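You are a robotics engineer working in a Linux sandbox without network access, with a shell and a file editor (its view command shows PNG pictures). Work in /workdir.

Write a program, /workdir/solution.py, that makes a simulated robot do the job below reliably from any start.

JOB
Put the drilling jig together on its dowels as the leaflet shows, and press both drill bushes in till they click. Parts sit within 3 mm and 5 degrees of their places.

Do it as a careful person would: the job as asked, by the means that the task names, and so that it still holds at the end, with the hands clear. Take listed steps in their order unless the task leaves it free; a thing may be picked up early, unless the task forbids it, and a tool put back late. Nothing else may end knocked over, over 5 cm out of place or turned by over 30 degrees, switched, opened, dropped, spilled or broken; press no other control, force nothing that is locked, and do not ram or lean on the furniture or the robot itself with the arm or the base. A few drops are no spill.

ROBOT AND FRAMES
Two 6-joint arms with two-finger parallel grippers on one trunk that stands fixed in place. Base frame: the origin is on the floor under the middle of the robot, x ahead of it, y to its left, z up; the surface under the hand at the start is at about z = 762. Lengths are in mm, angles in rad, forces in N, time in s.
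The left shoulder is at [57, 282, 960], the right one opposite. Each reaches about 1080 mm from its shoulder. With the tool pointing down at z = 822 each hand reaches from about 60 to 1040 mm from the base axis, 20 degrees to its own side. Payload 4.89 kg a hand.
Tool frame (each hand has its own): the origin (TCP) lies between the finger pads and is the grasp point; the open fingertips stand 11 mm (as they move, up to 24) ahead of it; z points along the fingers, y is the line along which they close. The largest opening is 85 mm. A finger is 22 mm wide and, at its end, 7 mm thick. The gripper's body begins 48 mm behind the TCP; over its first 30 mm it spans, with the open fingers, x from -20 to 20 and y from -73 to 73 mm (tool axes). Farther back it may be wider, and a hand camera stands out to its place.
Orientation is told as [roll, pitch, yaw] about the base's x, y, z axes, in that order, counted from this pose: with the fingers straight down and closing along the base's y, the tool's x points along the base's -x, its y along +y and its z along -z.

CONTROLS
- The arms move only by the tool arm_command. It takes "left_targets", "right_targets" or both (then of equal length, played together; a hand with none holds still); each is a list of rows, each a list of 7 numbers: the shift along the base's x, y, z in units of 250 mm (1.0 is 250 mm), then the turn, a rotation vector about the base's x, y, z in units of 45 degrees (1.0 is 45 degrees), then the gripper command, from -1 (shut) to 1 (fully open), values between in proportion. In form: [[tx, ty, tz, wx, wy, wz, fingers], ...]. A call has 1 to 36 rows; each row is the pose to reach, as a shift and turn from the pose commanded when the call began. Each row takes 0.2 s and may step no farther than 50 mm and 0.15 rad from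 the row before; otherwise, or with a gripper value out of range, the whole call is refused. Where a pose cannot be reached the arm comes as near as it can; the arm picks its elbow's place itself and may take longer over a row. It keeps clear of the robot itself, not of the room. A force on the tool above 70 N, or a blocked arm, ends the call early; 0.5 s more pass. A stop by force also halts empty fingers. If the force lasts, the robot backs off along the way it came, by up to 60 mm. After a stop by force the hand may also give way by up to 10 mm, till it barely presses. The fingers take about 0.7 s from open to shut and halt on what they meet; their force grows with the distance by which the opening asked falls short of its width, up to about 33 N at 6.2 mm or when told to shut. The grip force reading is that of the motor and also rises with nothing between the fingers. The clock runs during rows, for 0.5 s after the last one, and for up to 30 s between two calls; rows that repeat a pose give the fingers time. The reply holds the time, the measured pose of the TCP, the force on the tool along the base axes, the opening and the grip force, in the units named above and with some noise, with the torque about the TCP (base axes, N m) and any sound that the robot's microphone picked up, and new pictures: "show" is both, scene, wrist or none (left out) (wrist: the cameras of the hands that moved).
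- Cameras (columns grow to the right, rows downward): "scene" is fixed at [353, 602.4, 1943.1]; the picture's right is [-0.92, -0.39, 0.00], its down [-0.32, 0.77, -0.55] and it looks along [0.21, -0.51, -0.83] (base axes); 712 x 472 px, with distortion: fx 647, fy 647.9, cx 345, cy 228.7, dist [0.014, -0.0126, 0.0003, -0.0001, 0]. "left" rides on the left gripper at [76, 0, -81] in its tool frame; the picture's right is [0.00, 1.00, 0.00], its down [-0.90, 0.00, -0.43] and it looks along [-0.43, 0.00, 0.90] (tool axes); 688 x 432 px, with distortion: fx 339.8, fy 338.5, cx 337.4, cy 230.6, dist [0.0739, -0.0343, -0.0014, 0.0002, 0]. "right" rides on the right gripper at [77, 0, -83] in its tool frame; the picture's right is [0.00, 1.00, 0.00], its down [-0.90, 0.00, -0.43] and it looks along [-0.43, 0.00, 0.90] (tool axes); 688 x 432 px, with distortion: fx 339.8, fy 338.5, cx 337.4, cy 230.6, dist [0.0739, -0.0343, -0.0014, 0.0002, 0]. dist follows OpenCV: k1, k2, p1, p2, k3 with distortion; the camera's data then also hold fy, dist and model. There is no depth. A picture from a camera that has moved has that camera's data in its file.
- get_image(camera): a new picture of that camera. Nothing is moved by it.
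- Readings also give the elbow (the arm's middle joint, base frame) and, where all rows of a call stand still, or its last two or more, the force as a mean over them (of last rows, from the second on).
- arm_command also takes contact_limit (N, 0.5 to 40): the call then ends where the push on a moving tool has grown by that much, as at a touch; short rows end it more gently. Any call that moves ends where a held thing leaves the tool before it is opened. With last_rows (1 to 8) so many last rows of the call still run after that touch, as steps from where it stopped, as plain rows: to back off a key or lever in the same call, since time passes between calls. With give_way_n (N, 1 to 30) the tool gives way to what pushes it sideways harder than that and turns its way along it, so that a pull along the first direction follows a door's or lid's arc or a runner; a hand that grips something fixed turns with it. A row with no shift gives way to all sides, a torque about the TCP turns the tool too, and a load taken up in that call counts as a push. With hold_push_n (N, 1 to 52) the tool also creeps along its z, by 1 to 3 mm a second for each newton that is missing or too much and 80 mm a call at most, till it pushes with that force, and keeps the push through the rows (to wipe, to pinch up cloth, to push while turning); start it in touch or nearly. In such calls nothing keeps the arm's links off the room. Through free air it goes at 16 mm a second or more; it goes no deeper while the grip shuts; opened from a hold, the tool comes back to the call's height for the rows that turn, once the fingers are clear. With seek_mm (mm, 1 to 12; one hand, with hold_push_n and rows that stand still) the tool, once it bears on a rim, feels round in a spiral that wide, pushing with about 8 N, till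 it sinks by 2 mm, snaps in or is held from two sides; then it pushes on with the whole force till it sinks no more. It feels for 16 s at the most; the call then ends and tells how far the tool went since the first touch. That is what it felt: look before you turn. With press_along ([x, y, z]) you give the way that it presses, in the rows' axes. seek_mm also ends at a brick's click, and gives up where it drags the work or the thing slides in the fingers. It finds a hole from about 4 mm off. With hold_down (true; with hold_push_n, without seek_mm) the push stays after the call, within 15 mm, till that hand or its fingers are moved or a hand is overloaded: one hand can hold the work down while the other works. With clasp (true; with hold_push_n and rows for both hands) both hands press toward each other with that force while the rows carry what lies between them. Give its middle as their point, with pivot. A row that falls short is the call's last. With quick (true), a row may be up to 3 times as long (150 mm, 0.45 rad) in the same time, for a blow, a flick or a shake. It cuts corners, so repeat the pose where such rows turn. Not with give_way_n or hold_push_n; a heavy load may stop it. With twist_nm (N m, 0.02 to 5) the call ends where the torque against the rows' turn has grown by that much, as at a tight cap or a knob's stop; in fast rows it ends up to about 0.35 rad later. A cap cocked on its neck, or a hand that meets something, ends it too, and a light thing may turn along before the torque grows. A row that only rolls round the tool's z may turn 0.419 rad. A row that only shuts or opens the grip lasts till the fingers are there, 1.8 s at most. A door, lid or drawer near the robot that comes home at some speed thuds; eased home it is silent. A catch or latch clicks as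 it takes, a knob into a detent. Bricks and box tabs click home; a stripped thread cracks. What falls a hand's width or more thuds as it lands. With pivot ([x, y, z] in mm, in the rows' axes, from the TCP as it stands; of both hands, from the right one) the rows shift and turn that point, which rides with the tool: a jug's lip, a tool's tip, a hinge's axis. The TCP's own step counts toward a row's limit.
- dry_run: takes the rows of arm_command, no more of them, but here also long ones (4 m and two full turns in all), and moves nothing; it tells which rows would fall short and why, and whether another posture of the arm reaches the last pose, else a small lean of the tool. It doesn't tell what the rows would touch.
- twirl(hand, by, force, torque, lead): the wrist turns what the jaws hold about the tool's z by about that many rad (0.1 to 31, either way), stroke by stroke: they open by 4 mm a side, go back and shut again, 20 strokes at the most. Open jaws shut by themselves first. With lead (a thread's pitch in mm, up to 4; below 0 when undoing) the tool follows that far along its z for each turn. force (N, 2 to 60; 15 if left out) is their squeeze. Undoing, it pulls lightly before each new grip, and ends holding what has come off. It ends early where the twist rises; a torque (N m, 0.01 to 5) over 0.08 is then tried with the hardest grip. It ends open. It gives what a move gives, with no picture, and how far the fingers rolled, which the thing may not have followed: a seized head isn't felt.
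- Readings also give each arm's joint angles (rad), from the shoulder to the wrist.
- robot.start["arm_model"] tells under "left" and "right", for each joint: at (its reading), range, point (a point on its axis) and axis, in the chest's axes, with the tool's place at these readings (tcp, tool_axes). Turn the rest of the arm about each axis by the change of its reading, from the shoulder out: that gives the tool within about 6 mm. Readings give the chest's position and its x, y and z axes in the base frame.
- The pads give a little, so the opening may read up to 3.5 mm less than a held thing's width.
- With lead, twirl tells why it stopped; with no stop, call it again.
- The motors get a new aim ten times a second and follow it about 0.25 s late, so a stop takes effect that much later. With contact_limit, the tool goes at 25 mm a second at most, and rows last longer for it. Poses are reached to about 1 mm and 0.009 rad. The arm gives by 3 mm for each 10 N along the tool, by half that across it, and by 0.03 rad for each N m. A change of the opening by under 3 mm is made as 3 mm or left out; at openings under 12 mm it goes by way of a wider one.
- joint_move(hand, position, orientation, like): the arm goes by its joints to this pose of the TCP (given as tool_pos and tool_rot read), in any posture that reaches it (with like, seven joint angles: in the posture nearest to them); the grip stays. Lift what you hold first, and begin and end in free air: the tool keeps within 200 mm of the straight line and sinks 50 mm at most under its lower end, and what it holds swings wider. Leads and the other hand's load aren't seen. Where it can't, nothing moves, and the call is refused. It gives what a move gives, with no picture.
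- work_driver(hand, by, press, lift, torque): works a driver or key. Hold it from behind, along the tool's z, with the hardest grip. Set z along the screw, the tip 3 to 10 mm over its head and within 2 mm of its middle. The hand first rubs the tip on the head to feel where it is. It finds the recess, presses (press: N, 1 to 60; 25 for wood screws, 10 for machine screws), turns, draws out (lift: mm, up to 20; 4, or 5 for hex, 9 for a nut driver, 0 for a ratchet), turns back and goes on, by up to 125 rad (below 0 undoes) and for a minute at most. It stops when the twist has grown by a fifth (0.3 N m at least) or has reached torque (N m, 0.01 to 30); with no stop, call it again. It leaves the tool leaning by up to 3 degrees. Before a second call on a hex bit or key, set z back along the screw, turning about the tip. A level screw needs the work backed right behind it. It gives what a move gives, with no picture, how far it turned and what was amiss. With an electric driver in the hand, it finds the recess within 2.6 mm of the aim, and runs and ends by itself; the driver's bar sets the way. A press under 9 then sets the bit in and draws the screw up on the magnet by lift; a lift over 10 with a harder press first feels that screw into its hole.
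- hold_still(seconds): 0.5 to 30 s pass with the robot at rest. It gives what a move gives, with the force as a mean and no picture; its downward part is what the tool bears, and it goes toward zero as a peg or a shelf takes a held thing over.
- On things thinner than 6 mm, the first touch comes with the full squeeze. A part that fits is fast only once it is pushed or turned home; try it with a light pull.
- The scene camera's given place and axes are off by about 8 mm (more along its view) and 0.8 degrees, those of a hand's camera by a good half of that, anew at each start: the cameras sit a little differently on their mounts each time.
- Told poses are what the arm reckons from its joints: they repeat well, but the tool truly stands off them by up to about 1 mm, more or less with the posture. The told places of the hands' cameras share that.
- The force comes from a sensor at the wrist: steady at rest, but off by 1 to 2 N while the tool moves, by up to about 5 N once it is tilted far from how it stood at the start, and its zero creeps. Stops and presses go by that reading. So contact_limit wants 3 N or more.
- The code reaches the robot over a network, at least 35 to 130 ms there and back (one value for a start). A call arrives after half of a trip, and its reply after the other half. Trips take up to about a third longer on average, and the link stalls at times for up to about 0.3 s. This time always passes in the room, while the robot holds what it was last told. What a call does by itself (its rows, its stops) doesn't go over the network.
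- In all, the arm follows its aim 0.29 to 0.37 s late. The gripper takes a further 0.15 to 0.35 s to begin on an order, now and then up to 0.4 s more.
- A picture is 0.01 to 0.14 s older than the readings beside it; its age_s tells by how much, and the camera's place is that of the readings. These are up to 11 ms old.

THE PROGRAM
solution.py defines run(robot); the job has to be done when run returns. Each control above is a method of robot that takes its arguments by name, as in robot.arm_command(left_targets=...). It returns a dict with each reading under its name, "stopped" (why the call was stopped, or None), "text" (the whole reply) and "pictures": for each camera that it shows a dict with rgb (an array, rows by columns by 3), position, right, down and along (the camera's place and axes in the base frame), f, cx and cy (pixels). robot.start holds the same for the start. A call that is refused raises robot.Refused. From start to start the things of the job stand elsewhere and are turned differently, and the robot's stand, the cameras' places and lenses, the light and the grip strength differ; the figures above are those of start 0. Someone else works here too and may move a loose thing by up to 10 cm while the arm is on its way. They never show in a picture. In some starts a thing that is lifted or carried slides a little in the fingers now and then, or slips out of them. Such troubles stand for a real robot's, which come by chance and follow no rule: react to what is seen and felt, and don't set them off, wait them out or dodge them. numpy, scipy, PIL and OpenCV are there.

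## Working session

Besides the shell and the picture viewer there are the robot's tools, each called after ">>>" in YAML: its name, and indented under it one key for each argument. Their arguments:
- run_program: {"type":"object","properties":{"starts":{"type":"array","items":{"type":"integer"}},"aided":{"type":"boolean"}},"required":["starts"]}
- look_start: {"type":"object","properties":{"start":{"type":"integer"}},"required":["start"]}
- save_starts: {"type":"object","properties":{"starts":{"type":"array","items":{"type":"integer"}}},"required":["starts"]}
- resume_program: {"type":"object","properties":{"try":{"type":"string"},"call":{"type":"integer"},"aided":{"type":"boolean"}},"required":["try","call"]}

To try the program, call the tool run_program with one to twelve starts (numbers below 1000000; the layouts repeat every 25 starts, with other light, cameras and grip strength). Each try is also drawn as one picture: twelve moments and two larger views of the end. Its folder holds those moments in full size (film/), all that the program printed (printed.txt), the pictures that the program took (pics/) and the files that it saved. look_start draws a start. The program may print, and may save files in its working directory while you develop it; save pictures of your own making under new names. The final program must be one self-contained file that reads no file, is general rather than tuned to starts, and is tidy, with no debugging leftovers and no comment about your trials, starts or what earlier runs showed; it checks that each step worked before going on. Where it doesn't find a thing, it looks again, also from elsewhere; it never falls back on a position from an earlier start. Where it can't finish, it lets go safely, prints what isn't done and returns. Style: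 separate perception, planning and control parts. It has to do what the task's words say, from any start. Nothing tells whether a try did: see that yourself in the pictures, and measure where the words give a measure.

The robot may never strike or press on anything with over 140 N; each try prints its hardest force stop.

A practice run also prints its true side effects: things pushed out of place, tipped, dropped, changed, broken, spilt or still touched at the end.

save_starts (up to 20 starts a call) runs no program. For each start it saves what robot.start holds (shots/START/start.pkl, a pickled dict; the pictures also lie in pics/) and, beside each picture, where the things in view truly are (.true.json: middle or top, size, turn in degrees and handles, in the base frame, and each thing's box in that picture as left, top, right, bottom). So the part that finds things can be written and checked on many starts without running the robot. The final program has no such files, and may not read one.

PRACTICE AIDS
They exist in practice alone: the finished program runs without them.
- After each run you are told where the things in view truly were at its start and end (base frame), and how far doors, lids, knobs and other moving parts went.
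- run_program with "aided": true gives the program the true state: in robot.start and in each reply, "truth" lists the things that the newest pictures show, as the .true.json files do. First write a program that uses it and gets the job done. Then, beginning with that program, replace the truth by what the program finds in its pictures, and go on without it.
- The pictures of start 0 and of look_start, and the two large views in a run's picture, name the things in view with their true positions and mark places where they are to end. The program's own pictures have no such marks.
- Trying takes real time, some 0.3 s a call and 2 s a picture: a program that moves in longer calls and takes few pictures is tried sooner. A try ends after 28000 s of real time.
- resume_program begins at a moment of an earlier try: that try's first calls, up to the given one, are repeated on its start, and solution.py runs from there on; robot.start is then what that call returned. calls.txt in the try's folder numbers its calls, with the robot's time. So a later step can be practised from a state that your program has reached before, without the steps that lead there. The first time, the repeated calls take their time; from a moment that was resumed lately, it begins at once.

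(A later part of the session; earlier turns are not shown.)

View /workdir/tmp/m6.png

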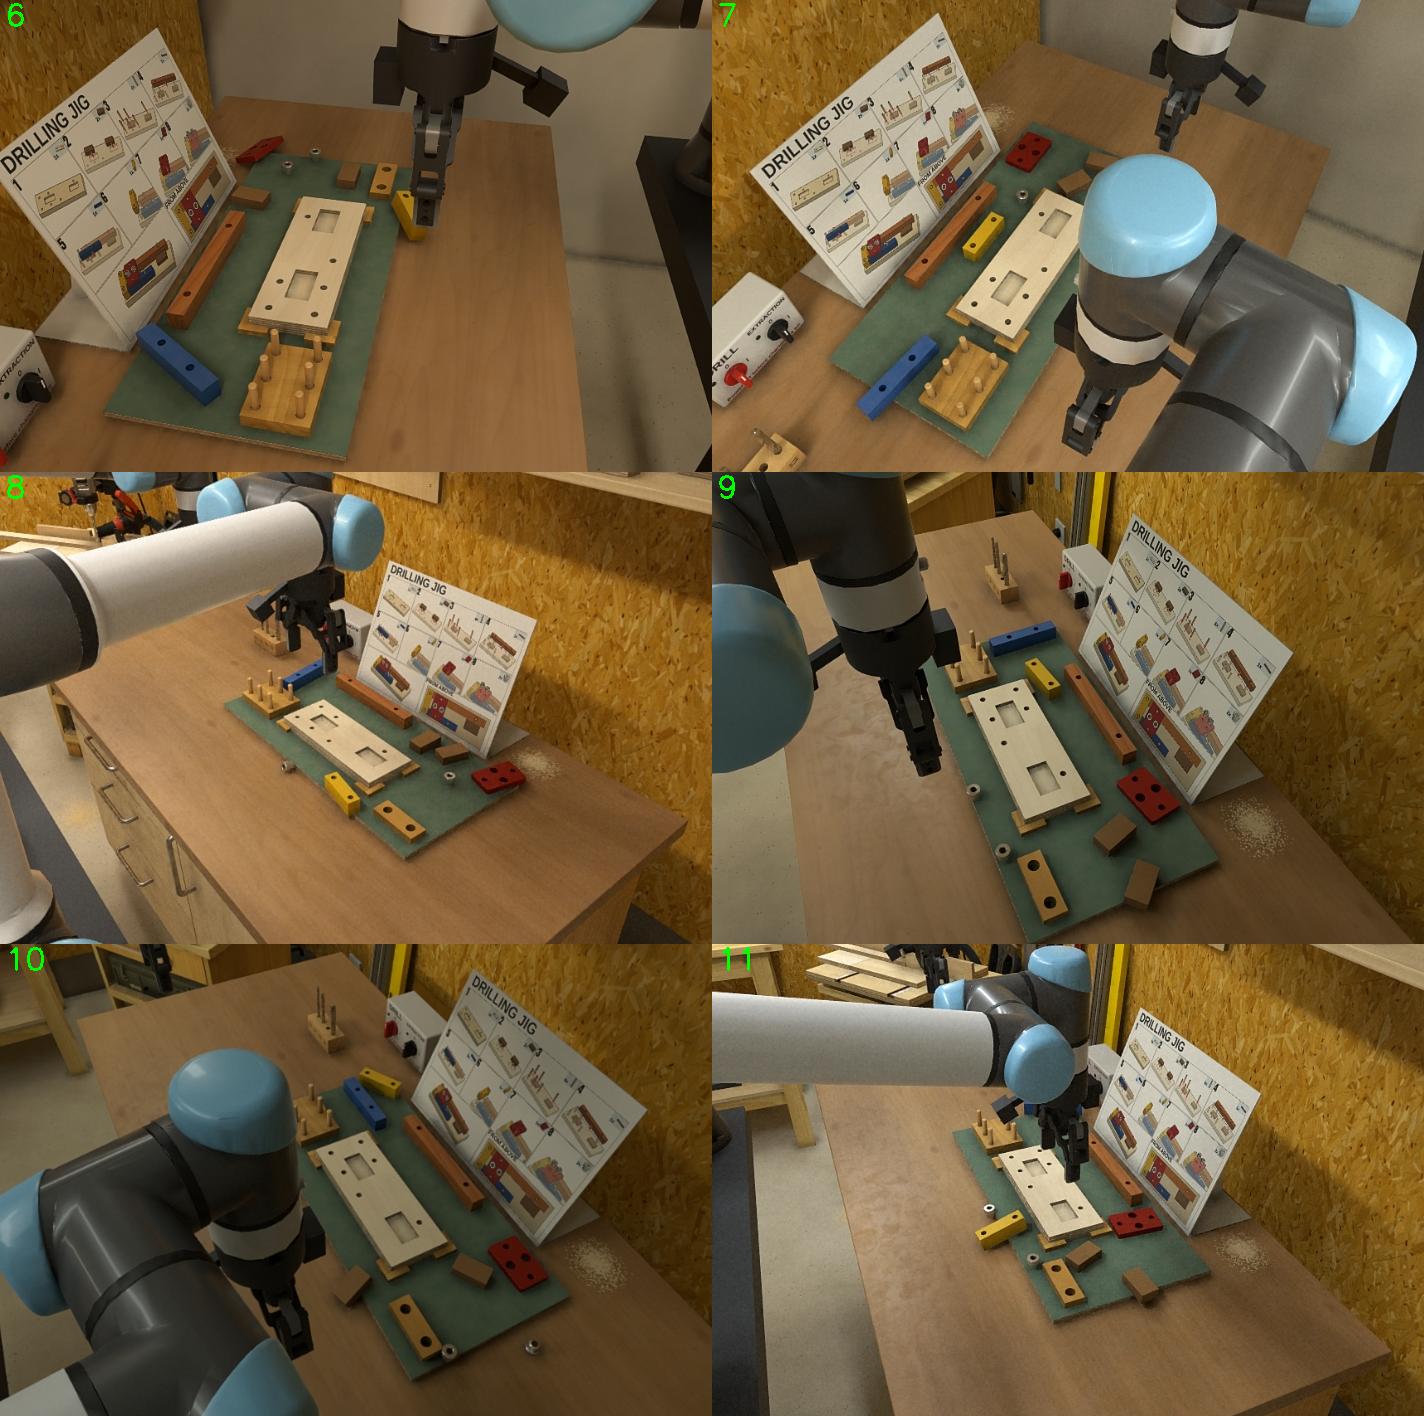

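```bash
cd /workdir; mkdir -p dev; cat > dev/base.py <<'E'
import numpy as np, cv2, pickle
from scipy.spatial.transform import Rotation as Rot
DOWN=np.diag([-1.,1.,-1.])
def rpy2R(r): return Rot.from_euler('xyz',r).as_matrix()@DOWN
def R2rpy(R): return Rot.from_matrix(R@DOWN).as_euler('xyz')
def ori(yaw=0,pitch=0,roll=0): return rpy2R(np.radians([roll,pitch,yaw]))
class Arm:
    def __init__(s,robot,side):
        s.robot=robot; s.side=side; s.last=robot.start
        s.p=np.array(robot.start[side+'_tool_pos'],float); s.R=rpy2R(robot.start[side+'_tool_rot']); s.g=1.0
    def go(s,p=None,R=None,g=None,step=45,astep=0.13,extra=0,**kw):
        p=s.p if p is None else np.array(p,float); R=s.R if R is None else R
        if g is not None: s.g=g
        d=p-s.p; w=Rot.from_matrix(R@s.R.T).as_rotvec()
        n=max(1,int(np.ceil(max(np.linalg.norm(d)/step,np.linalg.norm(w)/astep))))
        rows=[list(d*k/n/250)+list(w*k/n/(np.pi/4))+[s.g] for k in range(1,n+1)]
        rows+= [rows[-1]]*extra
        r=s.robot.arm_command(**{s.side+'_targets':rows},**kw)
        s.p,s.R=p,R; s.last=r
        print(s.side,'go',np.round(p,1),'->',r[s.side+'_tool_pos'],r[s.side+'_tool_rot'],r[s.side+'_contact_force'],r[s.side+'_finger_gap'],r['stopped'],r['time_s'])
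        return r
E
cat > dev/e1.py <<'E'
def run(robot):
    L=Arm(robot,'left'); R=Arm(robot,'right')
    shots=[]
    def snap(a):
        r=robot.get_image(camera=a.side); shots.append((dict(r['pictures'][a.side]),a.last['text'],r.get('truth')))
        return r
    print(robot.start.get('truth'))
    L.go([500,350,1100])
    # leaflet
    for p in ([800,-60,1000],[850,-150,1040],[850,20,1040],[860,20,950],[860,-150,950],[860,-60,1040]):
        R.go(p,ori(0,-45)); r=snap(R)
    print(r['text'])
    for p in ([715,-150,900],[715,-10,900],[715,-280,900],[820,-280,900],[650,-180,880]):
        R.go(p,ori(0,0)); snap(R)
    R.go([550,-300,1050],ori(0,0))
    for p in ([690,170,920],[800,200,900],[715,20,900],[830,-50,900]):
        L.go(p,ori(0,0)); snap(L)
    pickle.dump(shots,open('shots_e1.pkl','wb'))
E
cat dev/base.py dev/e1.py > solution.py
```

```text
(no output)
```

>>> run_program:
  starts: [0]
  aided: true

```text
start 0: the program ran to its end; ended at 31 s after 32 calls; force stops 0; side effects: none; picture: runs/003_start0/film.png
truly, at the start (base frame, mm): backing pad middle [588.0, -177.0, 781.0], turned 20.0 degrees; backing pad middle [697.0, -350.0, 784.0], turned 142.0 degrees; long dowel middle [660.0, 210.0, 804.0], turned -90.0 degrees; long dowel middle [660.0, 168.0, 804.0], turned -90.0 degrees; long dowel middle [660.0, 126.0, 804.0], turned -90.0 degrees; long dowel middle [715.0, 210.0, 804.0], turned -90.0 degrees; long dowel middle [715.0, 168.0, 804.0], turned -90.0 degrees; long dowel middle [715.0, 126.0, 804.0], turned -90.0 degrees; long fence middle [865.0, -50.0, 789.0], turned -90.0 degrees; short guide middle [796.0, 228.0, 789.0], turned 119.0 degrees; end stop middle [813.0, -70.0, 789.0], turned -90.0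 degrees; bush bridge middle [858.0, -295.0, 780.0], turned 0.0 degrees; drill bush middle [695.0, -282.0, 784.0], turned 81.0 degrees; drill bush middle [790.0, -408.0, 772.0], turned 2.0 degrees; jig base middle [715.0, -70.0, 786.0], turned -90.0 degrees; drill bit middle [850.0, 381.0, 826.0], turned -90.0 degrees
truly, at the end (base frame, mm): backing pad middle [588.0, -177.0, 781.0], turned 20.0 degrees; backing pad middle [697.0, -350.0, 784.0], turned 142.0 degrees; long dowel middle [660.0, 210.0, 804.0], turned -90.0 degrees; long dowel middle [660.0, 168.0, 804.0], turned -90.0 degrees; long dowel middle [660.0, 126.0, 804.0], turned -90.0 degrees; long dowel middle [715.0, 210.0, 804.0], turned -90.0 degrees; long dowel middle [715.0, 168.0, 804.0], turned -90.0 degrees; long dowel middle [715.0, 126.0, 804.0], turned -90.0 degrees; long fence middle [865.0, -50.0, 789.0], turned -90.0 degrees; short guide middle [796.0, 228.0, 789.0], turned 119.0 degrees; end stop middle [813.0, -70.0, 789.0], turned -90.0 degrees; bush bridge middle [858.0, -295.0, 780.0], turned 0.0 degrees; drill bush middle [695.0, -282.0, 784.0], turned 81.0 degrees; drill bush middle [790.0, -408.0, 772.0], turned 2.0 degrees; drilling jig leaflet middle [990.0, -70.0, 905.0], turned -90.0 degrees; drilling jig board middle [750.0, -70.0, 778.0], turned -90.0 degrees
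truly, parts that move: extraction switch turns from 0 (shut) to 90 (open) degrees: 0 at the start, 0 to 0 on the way, 0 at the end; drill power switch turns from 0 (shut) to 90 (open) degrees: 0 at the start, 0 to 0 on the way, 0 at the end
295.0, 780.0], 'size': [58.0, 91.0, 12.0], 'yaw': 0.0, 'tilt': 0, 'foot_top_z': [774.0, 786.0]}, {'name': 'drill bush', 'centre': [695.0, -282.0, 784.0], 'size': [22.0, 21.0, 21.0], 'yaw': 81.0, 'tilt': 0, 'foot_top_z': [774.0, 795.0]}, {'name': 'drill bush', 'centre': [790.0, -408.0, 772.0], 'size': [22.0, 21.0, 21.0], 'yaw': 2.0, 'tilt': 90, 'foot_top_z': [758.0, 787.0]}, {'name': 'jig base', 'centre': [715.0, -70.0, 786.0], 'size': [290.0, 110.0, 24.0], 'yaw': -90.0, 'tilt': 0, 'foot_top_z': [774.0, 798.0]}, {'name': 'drill bit', 'centre': [850.0, 381.0, 826.0], 'size': [12.0, 12.0, 113.0], 'yaw': -90.0, 'tilt': 180, 'foot_top_z': [770.0, 883.0]}]
left go [ 500.  350. 1100.] -> [499.4, 349.6, 1099.8] [-0.004, -0.002, 0.0] [-0.1, -0.1, 0.0] 85.2 None 1.3
right go [ 800.  -60. 1000.] -> [799.4, -59.1, 999.8] [0.0, -0.782, -0.001] [0.3, -1.4, -4.3] 85.2 None 3.6
right go [ 850. -150. 1040.] -> [849.8, -149.7, 1040.2] [0.003, -0.786, -0.004] [0.3, -2.1, -4.0] 85.2 None 5.0
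right go [ 850.   20. 1040.] -> [849.8, 19.2, 1040.7] [0.003, -0.786, -0.004] [0.8, -1.5, -3.8] 85.2 None 7.5
right go [860.  20. 950.] -> [859.9, 20.0, 950.0] [0.003, -0.786, -0.004] [0.7, -1.9, -4.1] 85.2 None 9.8
right go [ 860. -150.  950.] -> [859.8, -149.7, 950.1] [0.005, -0.787, -0.003] [0.6, -1.0, -4.2] 85.2 None 11.5
right go [ 860.  -60. 1040.] -> [859.5, -60.4, 1038.9] [0.002, -0.783, -0.003] [0.6, -1.9, -4.3] 85.2 None 12.9
taken
right go [ 715. -150.  900.] -> [714.3, -149.8, 899.8] [0.0, 0.0, 0.004] [-0.1, 0.3, -0.8] 85.2 None 15.0
right go [715. -10. 900.] -> [714.2, -9.8, 899.6] [-0.002, 0.002, 0.004] [0.2, -0.1, -0.2] 85.2 None 16.8
right go [ 715. -280.  900.] -> [714.8, -279.7, 900.0] [0.002, 0.0, 0.004] [-0.4, 0.1, -0.7] 85.2 None 18.7
right go [ 820. -280.  900.] -> [820.1, -280.0, 899.7] [0.0, 0.004, 0.004] [-0.1, -0.4, -0.8] 85.2 None 20.1
right go [ 650. -180.  880.] -> [649.9, -179.8, 879.5] [-0.002, -0.002, 0.004] [-0.1, -0.5, -0.7] 85.2 None 21.8
right go [ 550. -300. 1050.] -> [549.4, -300.0, 1049.3] [0.002, -0.002, 0.003] [-0.5, 0.1, 0.1] 85.2 None 23.8
left go [690. 170. 920.] -> [689.4, 169.7, 920.4] [0.002, 0.002, -0.002] [0.2, -0.5, -0.2] 85.2 None 26.1
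left go [800. 200. 900.] -> [799.6, 199.6, 899.8] [-0.002, 0.002, -0.002] [0.0, -0.1, 0.2] 85.2 None 27.5
left go [715.  20. 900.] -> [714.4, 19.7, 900.1] [0.002, -0.002, 0.0] [-0.1, 0.0, 0.1] 85.2 None 29.3
left go [830. -50. 900.] -> [829.4, -50.0, 899.5] [0.0, 0.0, -0.002] [0.1, 0.1, 0.0] 85.2 None 30.8
```

```bash
cd /workdir; ls -R runs/003_start0; cat runs/003_start0/calls.txt | head -20
```

```text
runs/003_start0:
calls.txt
film
film.png
pics
printed.txt
shots_e1.pkl
solution.py

runs/003_start0/film:
00_0s.png
01_5s.png
02_5s.png
03_11s.png
04_11s.png
05_17s.png
06_17s.png
07_22s.png
08_22s.png
09_27s.png
10_27s.png
11_31s.png

runs/003_start0/pics:
000_left.json
000_left.png
000_right.json
000_right.png
000_scene.json
000_scene.png
003_right.json
003_right.png
006_right.json
006_right.png
008_right.json
008_right.png
010_right.json
010_right.png
013_right.json
013_right.png
015_right.json
015_right.png
017_right.json
017_right.png
020_right.json
020_right.png
022_right.json
022_right.png
024_right.json
024_right.png
027_right.json
027_right.png
030_left.json
030_left.png
033_left.json
033_left.png
035_left.json
035_left.png
037_left.json
037_left.png
1 1.3 s arm_command
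2 3.6 s arm_command
3 3.7 s get_image
4 5.0 s arm_command
5 5.1 s get_image
6 7.5 s arm_command
7 7.5 s get_image
8 9.8 s arm_command
9 9.8 s get_image
10 11.5 s arm_command
11 11.5 s get_image
12 12.9 s arm_command
13 12.9 s get_image
14 15.0 s arm_command
15 15.1 s get_image
16 16.8 s arm_command
17 16.8 s get_image
18 18.7 s arm_command
19 18.8 s get_image
20 20.1 s arm_command
```

View /workdir/runs/003_start0/film.png

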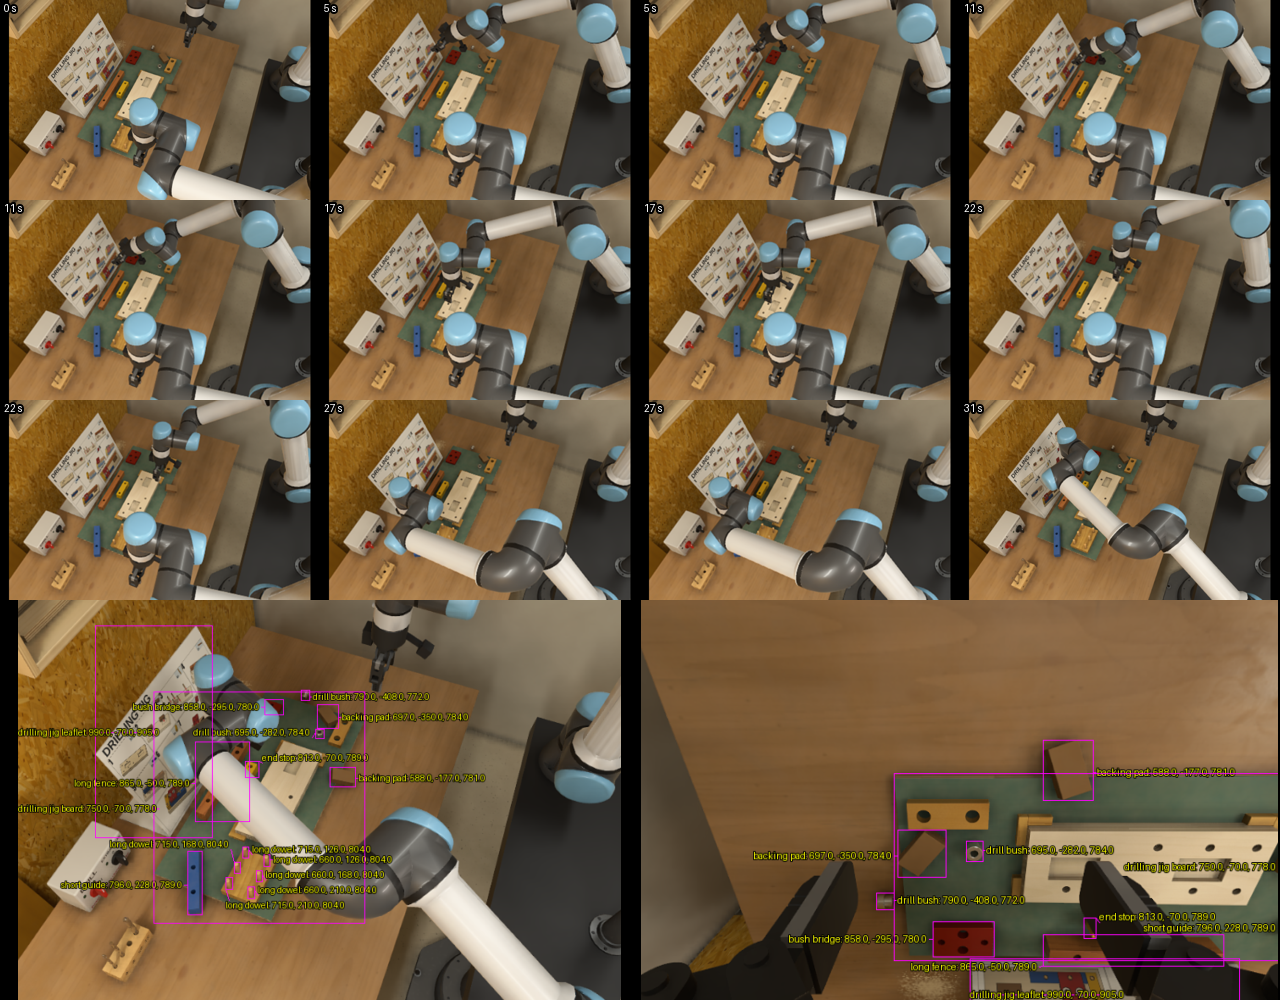

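```bash
cd /workdir; python3 -c "
import cv2,numpy as np
d='runs/003_start0/pics/'
f=lambda n: cv2.resize(cv2.imread(d+n+'_right.png')[::-1,::-1],None,fx=2.2,fy=2.2,interpolation=cv2.INTER_CUBIC)
cv2.imwrite('tmp/a.png',np.vstack([f('008'),f('010')]))
cv2.imwrite('tmp/b.png',np.vstack([f('013'),f('015')]))
"
```

```text
(no output)
```

View /workdir/tmp/a.png

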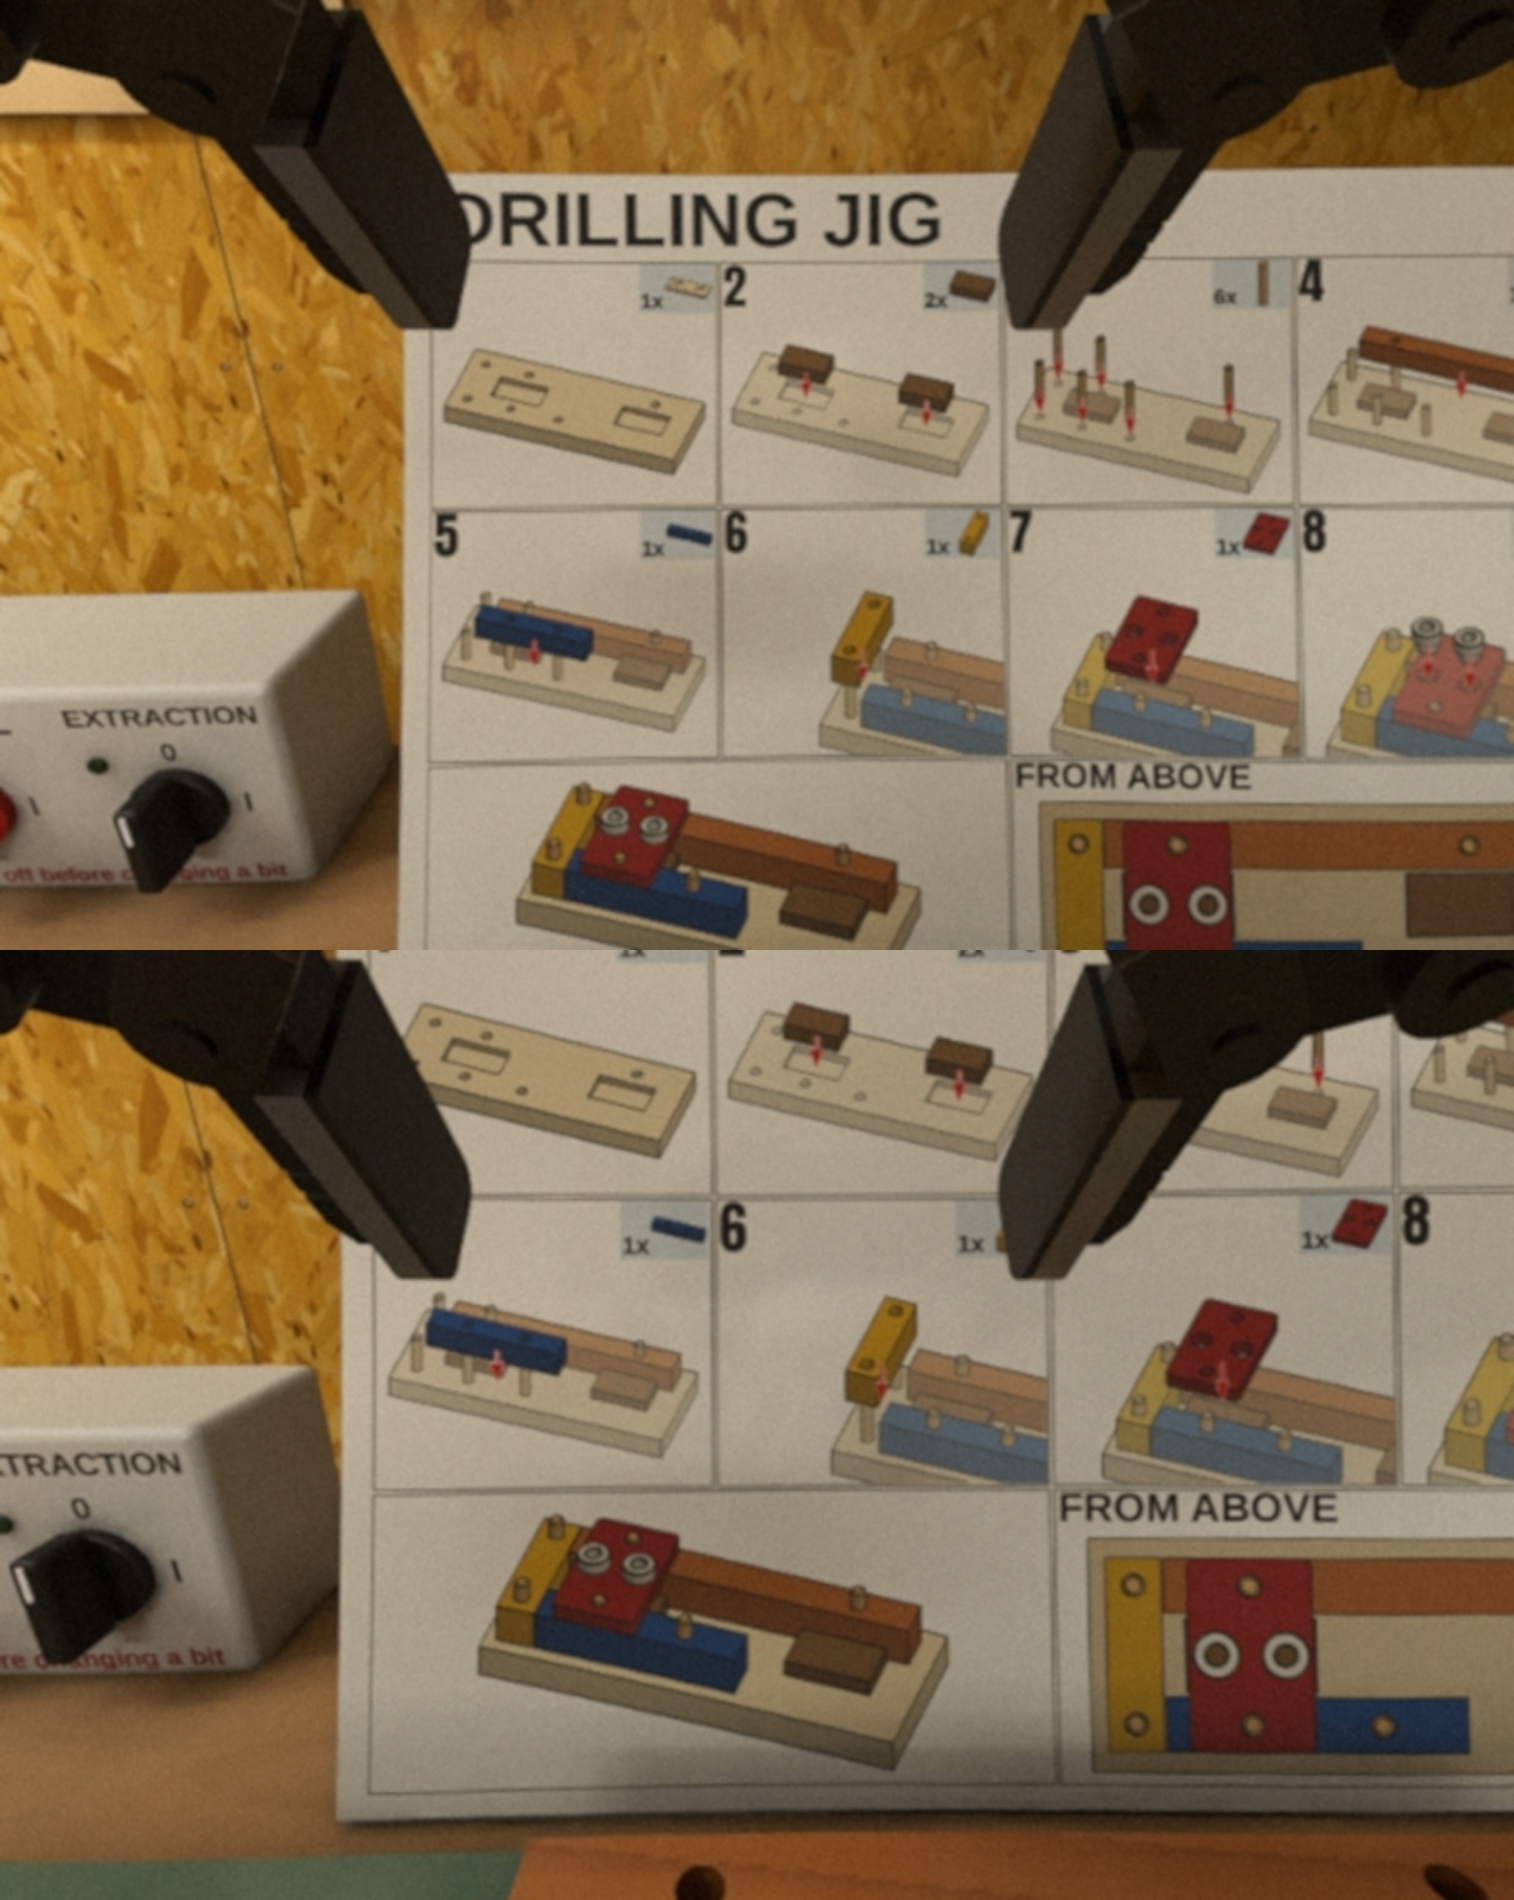

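View /workdir/tmp/b.png

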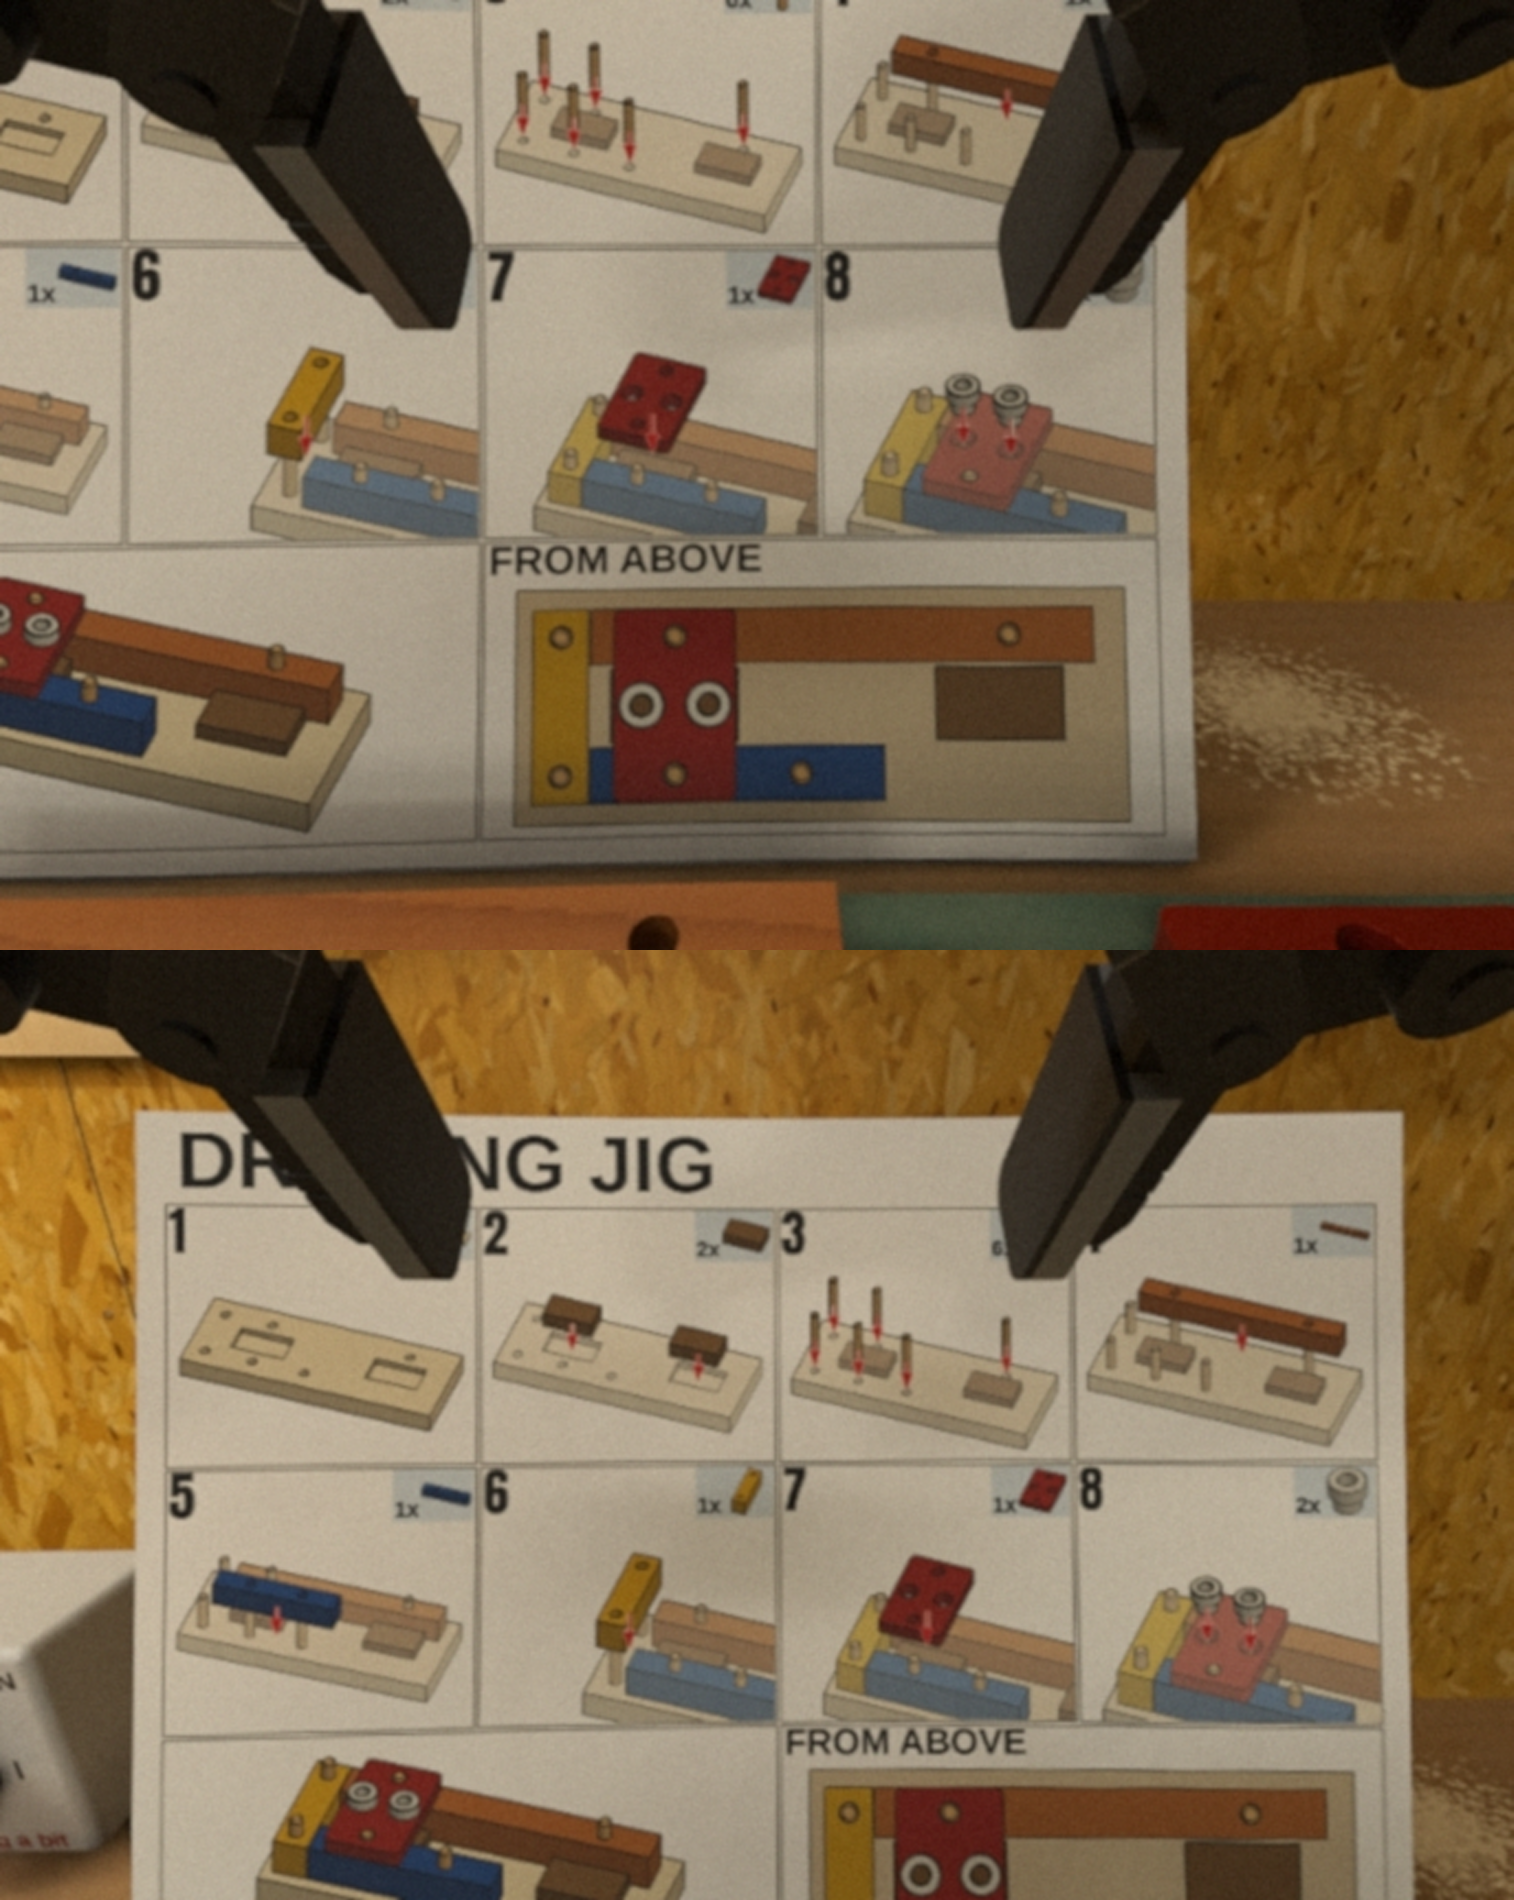

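```bash
cd /workdir; python3 -c "
import cv2,numpy as np
d='runs/003_start0/pics/'
f=lambda n: cv2.resize(cv2.imread(d+n+'.png')[::-1,::-1],None,fx=1.4,fy=1.4,interpolation=cv2.INTER_CUBIC)
cv2.imwrite('tmp/a.png',np.vstack([np.hstack([f('017_right'),f('020_right')]),np.hstack([f('022_right'),f('024_right')])]))
cv2.imwrite('tmp/b.png',np.vstack([np.hstack([f('030_left'),f('033_left')]),np.hstack([f('035_left'),f('037_left')])]))
"; python3 -c "
import pickle
s=pickle.load(open('/workdir/runs/003_start0/shots_e1.pkl','rb'))
print(s[5][1]); print(s[5][2]); print(s[6][2])"
```

```text
time_s: 12.9
left_tool_pos: [499.2, 350.1, 1099.9]
left_tool_rot: [0.0, -0.002, 0.0]
left_contact_force: [-0.4, 0.6, -0.2]
left_moment: [-0.09, -0.06, 0.01]
left_finger_gap: 85.2
left_gripper_force: 0.0
left_joint angles: [-0.148, -0.157, 0.0, 1.824, 1.669, 1.571, -0.148]
left_elbow: [-5.0, 402.9, 1379.9]
right_tool_pos: [859.5, -60.4, 1038.9]
right_tool_rot: [0.002, -0.783, -0.003]
right_contact_force: [0.6, -1.9, -4.3]
right_moment: [0.22, -0.45, 0.23]
right_finger_gap: 85.2
right_gripper_force: 0.2
right_joint angles: [0.333, 0.7, 0.0, 1.244, 2.7, 1.805, 0.243]
right_elbow: [316.9, -324.1, 1284.9]
right joints allow a turn about the tool's z of: [2.793, -3.142]
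chest position: [0.0, -0.0, 960.1]
chest axes: [[1.0, 0.0001, 0.0], [-0.0001, 1.0, -0.0001], [0.0, 0.0001, 1.0]]
[{'name': 'backing pad', 'centre': [588.0, -177.0, 781.0], 'size': [60.0, 34.0, 20.0], 'yaw': 20.0, 'tilt': 17, 'foot_top_z': [762.0, 800.0]}, {'name': 'backing pad', 'centre': [697.0, -350.0, 784.0], 'size': [60.0, 34.0, 20.0], 'yaw': 142.0, 'tilt': 0, 'foot_top_z': [774.0, 794.0]}, {'name': 'long dowel', 'centre': [660.0, 210.0, 804.0], 'size': [10.0, 10.0, 60.0], 'yaw': -90.0, 'tilt': 0, 'foot_top_z': [774.0, 834.0]}, {'name': 'long dowel', 'centre': [660.0, 168.0, 804.0], 'size': [10.0, 10.0, 60.0], 'yaw': -90.0, 'tilt': 0, 'foot_top_z': [774.0, 834.0]}, {'name': 'long dowel', 'centre': [660.0, 126.0, 804.0], 'size': [10.0, 10.0, 60.0], 'yaw': -90.0, 'tilt': 0, 'foot_top_z': [774.0, 834.0]}, {'name': 'long dowel', 'centre': [715.0, 210.0, 804.0], 'size': [10.0, 10.0, 60.0], 'yaw': -90.0, 'tilt': 0, 'foot_top_z': [774.0, 834.0]}, {'name': 'long dowel', 'centre': [715.0, 168.0, 804.0], 'size': [10.0, 10.0, 60.0], 'yaw': -90.0, 'tilt': 0, 'foot_top_z': [774.0, 834.0]}, {'name': 'long dowel', 'centre': [715.0, 126.0, 804.0], 'size': [10.0, 10.0, 60.0], 'yaw': -90.0, 'tilt': 0, 'foot_top_z': [774.0, 834.0]}, {'name': 'long fence', 'centre': [865.0, -50.0, 789.0], 'size': [240.0, 26.0, 30.0], 'yaw': -90.0, 'tilt': 0, 'foot_top_z': [774.0, 804.0]}, {'name': 'short guide', 'centre': [796.0, 228.0, 789.0], 'size': [140.0, 26.0, 30.0], 'yaw': 119.0, 'tilt': 0, 'foot_top_z': [774.0, 804.0]}, {'name': 'end stop', 'centre': [813.0, -70.0, 789.0], 'size': [91.0, 26.0, 30.0], 'yaw': -90.0, 'tilt': 0, 'foot_top_z': [774.0, 804.0]}, {'name': 'bush bridge', 'centre': [858.0, -295.0, 780.0], 'size': [58.0, 91.0, 12.0], 'yaw': 0.0, 'tilt': 0, 'foot_top_z': [774.0, 786.0]}, {'name':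 'drill bush', 'centre': [695.0, -282.0, 784.0], 'size': [22.0, 21.0, 21.0], 'yaw': 81.0, 'tilt': 0, 'foot_top_z': [774.0, 795.0]}, {'name': 'drill bush', 'centre': [790.0, -408.0, 772.0], 'size': [22.0, 21.0, 21.0], 'yaw': 2.0, 'tilt': 90, 'foot_top_z': [758.0, 787.0]}, {'name': 'drilling jig leaflet', 'centre': [990.0, -70.0, 905.0], 'size': [420.0, 145.0, 287.0], 'yaw': -90.0, 'tilt': 0, 'foot_top_z': [762.0, 1049.0]}, {'name': 'jig base', 'centre': [715.0, -70.0, 786.0], 'size': [290.0, 110.0, 24.0], 'yaw': -90.0, 'tilt': 0, 'foot_top_z': [774.0, 798.0]}]
[{'name': 'backing pad', 'centre': [588.0, -177.0, 781.0], 'size': [60.0, 34.0, 20.0], 'yaw': 20.0, 'tilt': 17, 'foot_top_z': [762.0, 800.0]}, {'name': 'backing pad', 'centre': [697.0, -350.0, 784.0], 'size': [60.0, 34.0, 20.0], 'yaw': 142.0, 'tilt': 0, 'foot_top_z': [774.0, 794.0]}, {'name': 'long dowel', 'centre': [660.0, 210.0, 804.0], 'size': [10.0, 10.0, 60.0], 'yaw': -90.0, 'tilt': 0, 'foot_top_z': [774.0, 834.0]}, {'name': 'long dowel', 'centre': [660.0, 168.0, 804.0], 'size': [10.0, 10.0, 60.0], 'yaw': -90.0, 'tilt': 0, 'foot_top_z': [774.0, 834.0]}, {'name': 'long dowel', 'centre': [660.0, 126.0, 804.0], 'size': [10.0, 10.0, 60.0], 'yaw': -90.0, 'tilt': 0, 'foot_top_z': [774.0, 834.0]}, {'name': 'long dowel', 'centre': [715.0, 210.0, 804.0], 'size': [10.0, 10.0, 60.0], 'yaw': -90.0, 'tilt': 0, 'foot_top_z': [774.0, 834.0]}, {'name': 'long dowel', 'centre': [715.0, 168.0, 804.0], 'size': [10.0, 10.0, 60.0], 'yaw': -90.0, 'tilt': 0, 'foot_top_z': [774.0, 834.0]}, {'name': 'long dowel', 'centre': [715.0, 126.0, 804.0], 'size': [10.0, 10.0, 60.0], 'yaw': -90.0, 'tilt': 0, 'foot_top_z': [774.0, 834.0]}, {'name': 'long fence', 'centre': [865.0, -50.0, 789.0], 'size': [240.0, 26.0, 30.0], 'yaw': -90.0, 'tilt': 0,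 'foot_top_z': [774.0, 804.0]}, {'name': 'short guide', 'centre': [796.0, 228.0, 789.0], 'size': [140.0, 26.0, 30.0], 'yaw': 119.0, 'tilt': 0, 'foot_top_z': [774.0, 804.0]}, {'name': 'end stop', 'centre': [813.0, -70.0, 789.0], 'size': [91.0, 26.0, 30.0], 'yaw': -90.0, 'tilt': 0, 'foot_top_z': [774.0, 804.0]}, {'name': 'bush bridge', 'centre': [858.0, -295.0, 780.0], 'size': [58.0, 91.0, 12.0], 'yaw': 0.0, 'tilt': 0, 'foot_top_z': [774.0, 786.0]}, {'name': 'drill bush', 'centre': [695.0, -282.0, 784.0], 'size': [22.0, 21.0, 21.0], 'yaw': 81.0, 'tilt': 0, 'foot_top_z': [774.0, 795.0]}, {'name': 'drill bush', 'centre': [790.0, -408.0, 772.0], 'size': [22.0, 21.0, 21.0], 'yaw': 2.0, 'tilt': 90, 'foot_top_z': [758.0, 787.0]}, {'name': 'jig base', 'centre': [715.0, -70.0, 786.0], 'size': [290.0, 110.0, 24.0], 'yaw': -90.0, 'tilt': 0, 'foot_top_z': [774.0, 798.0]}, {'name': 'drilling jig board', 'centre': [750.0, -70.0, 778.0], 'size': [620.0, 300.0, 32.0], 'yaw': -90.0, 'tilt': 0, 'foot_top_z': [762.0, 794.0]}]
```

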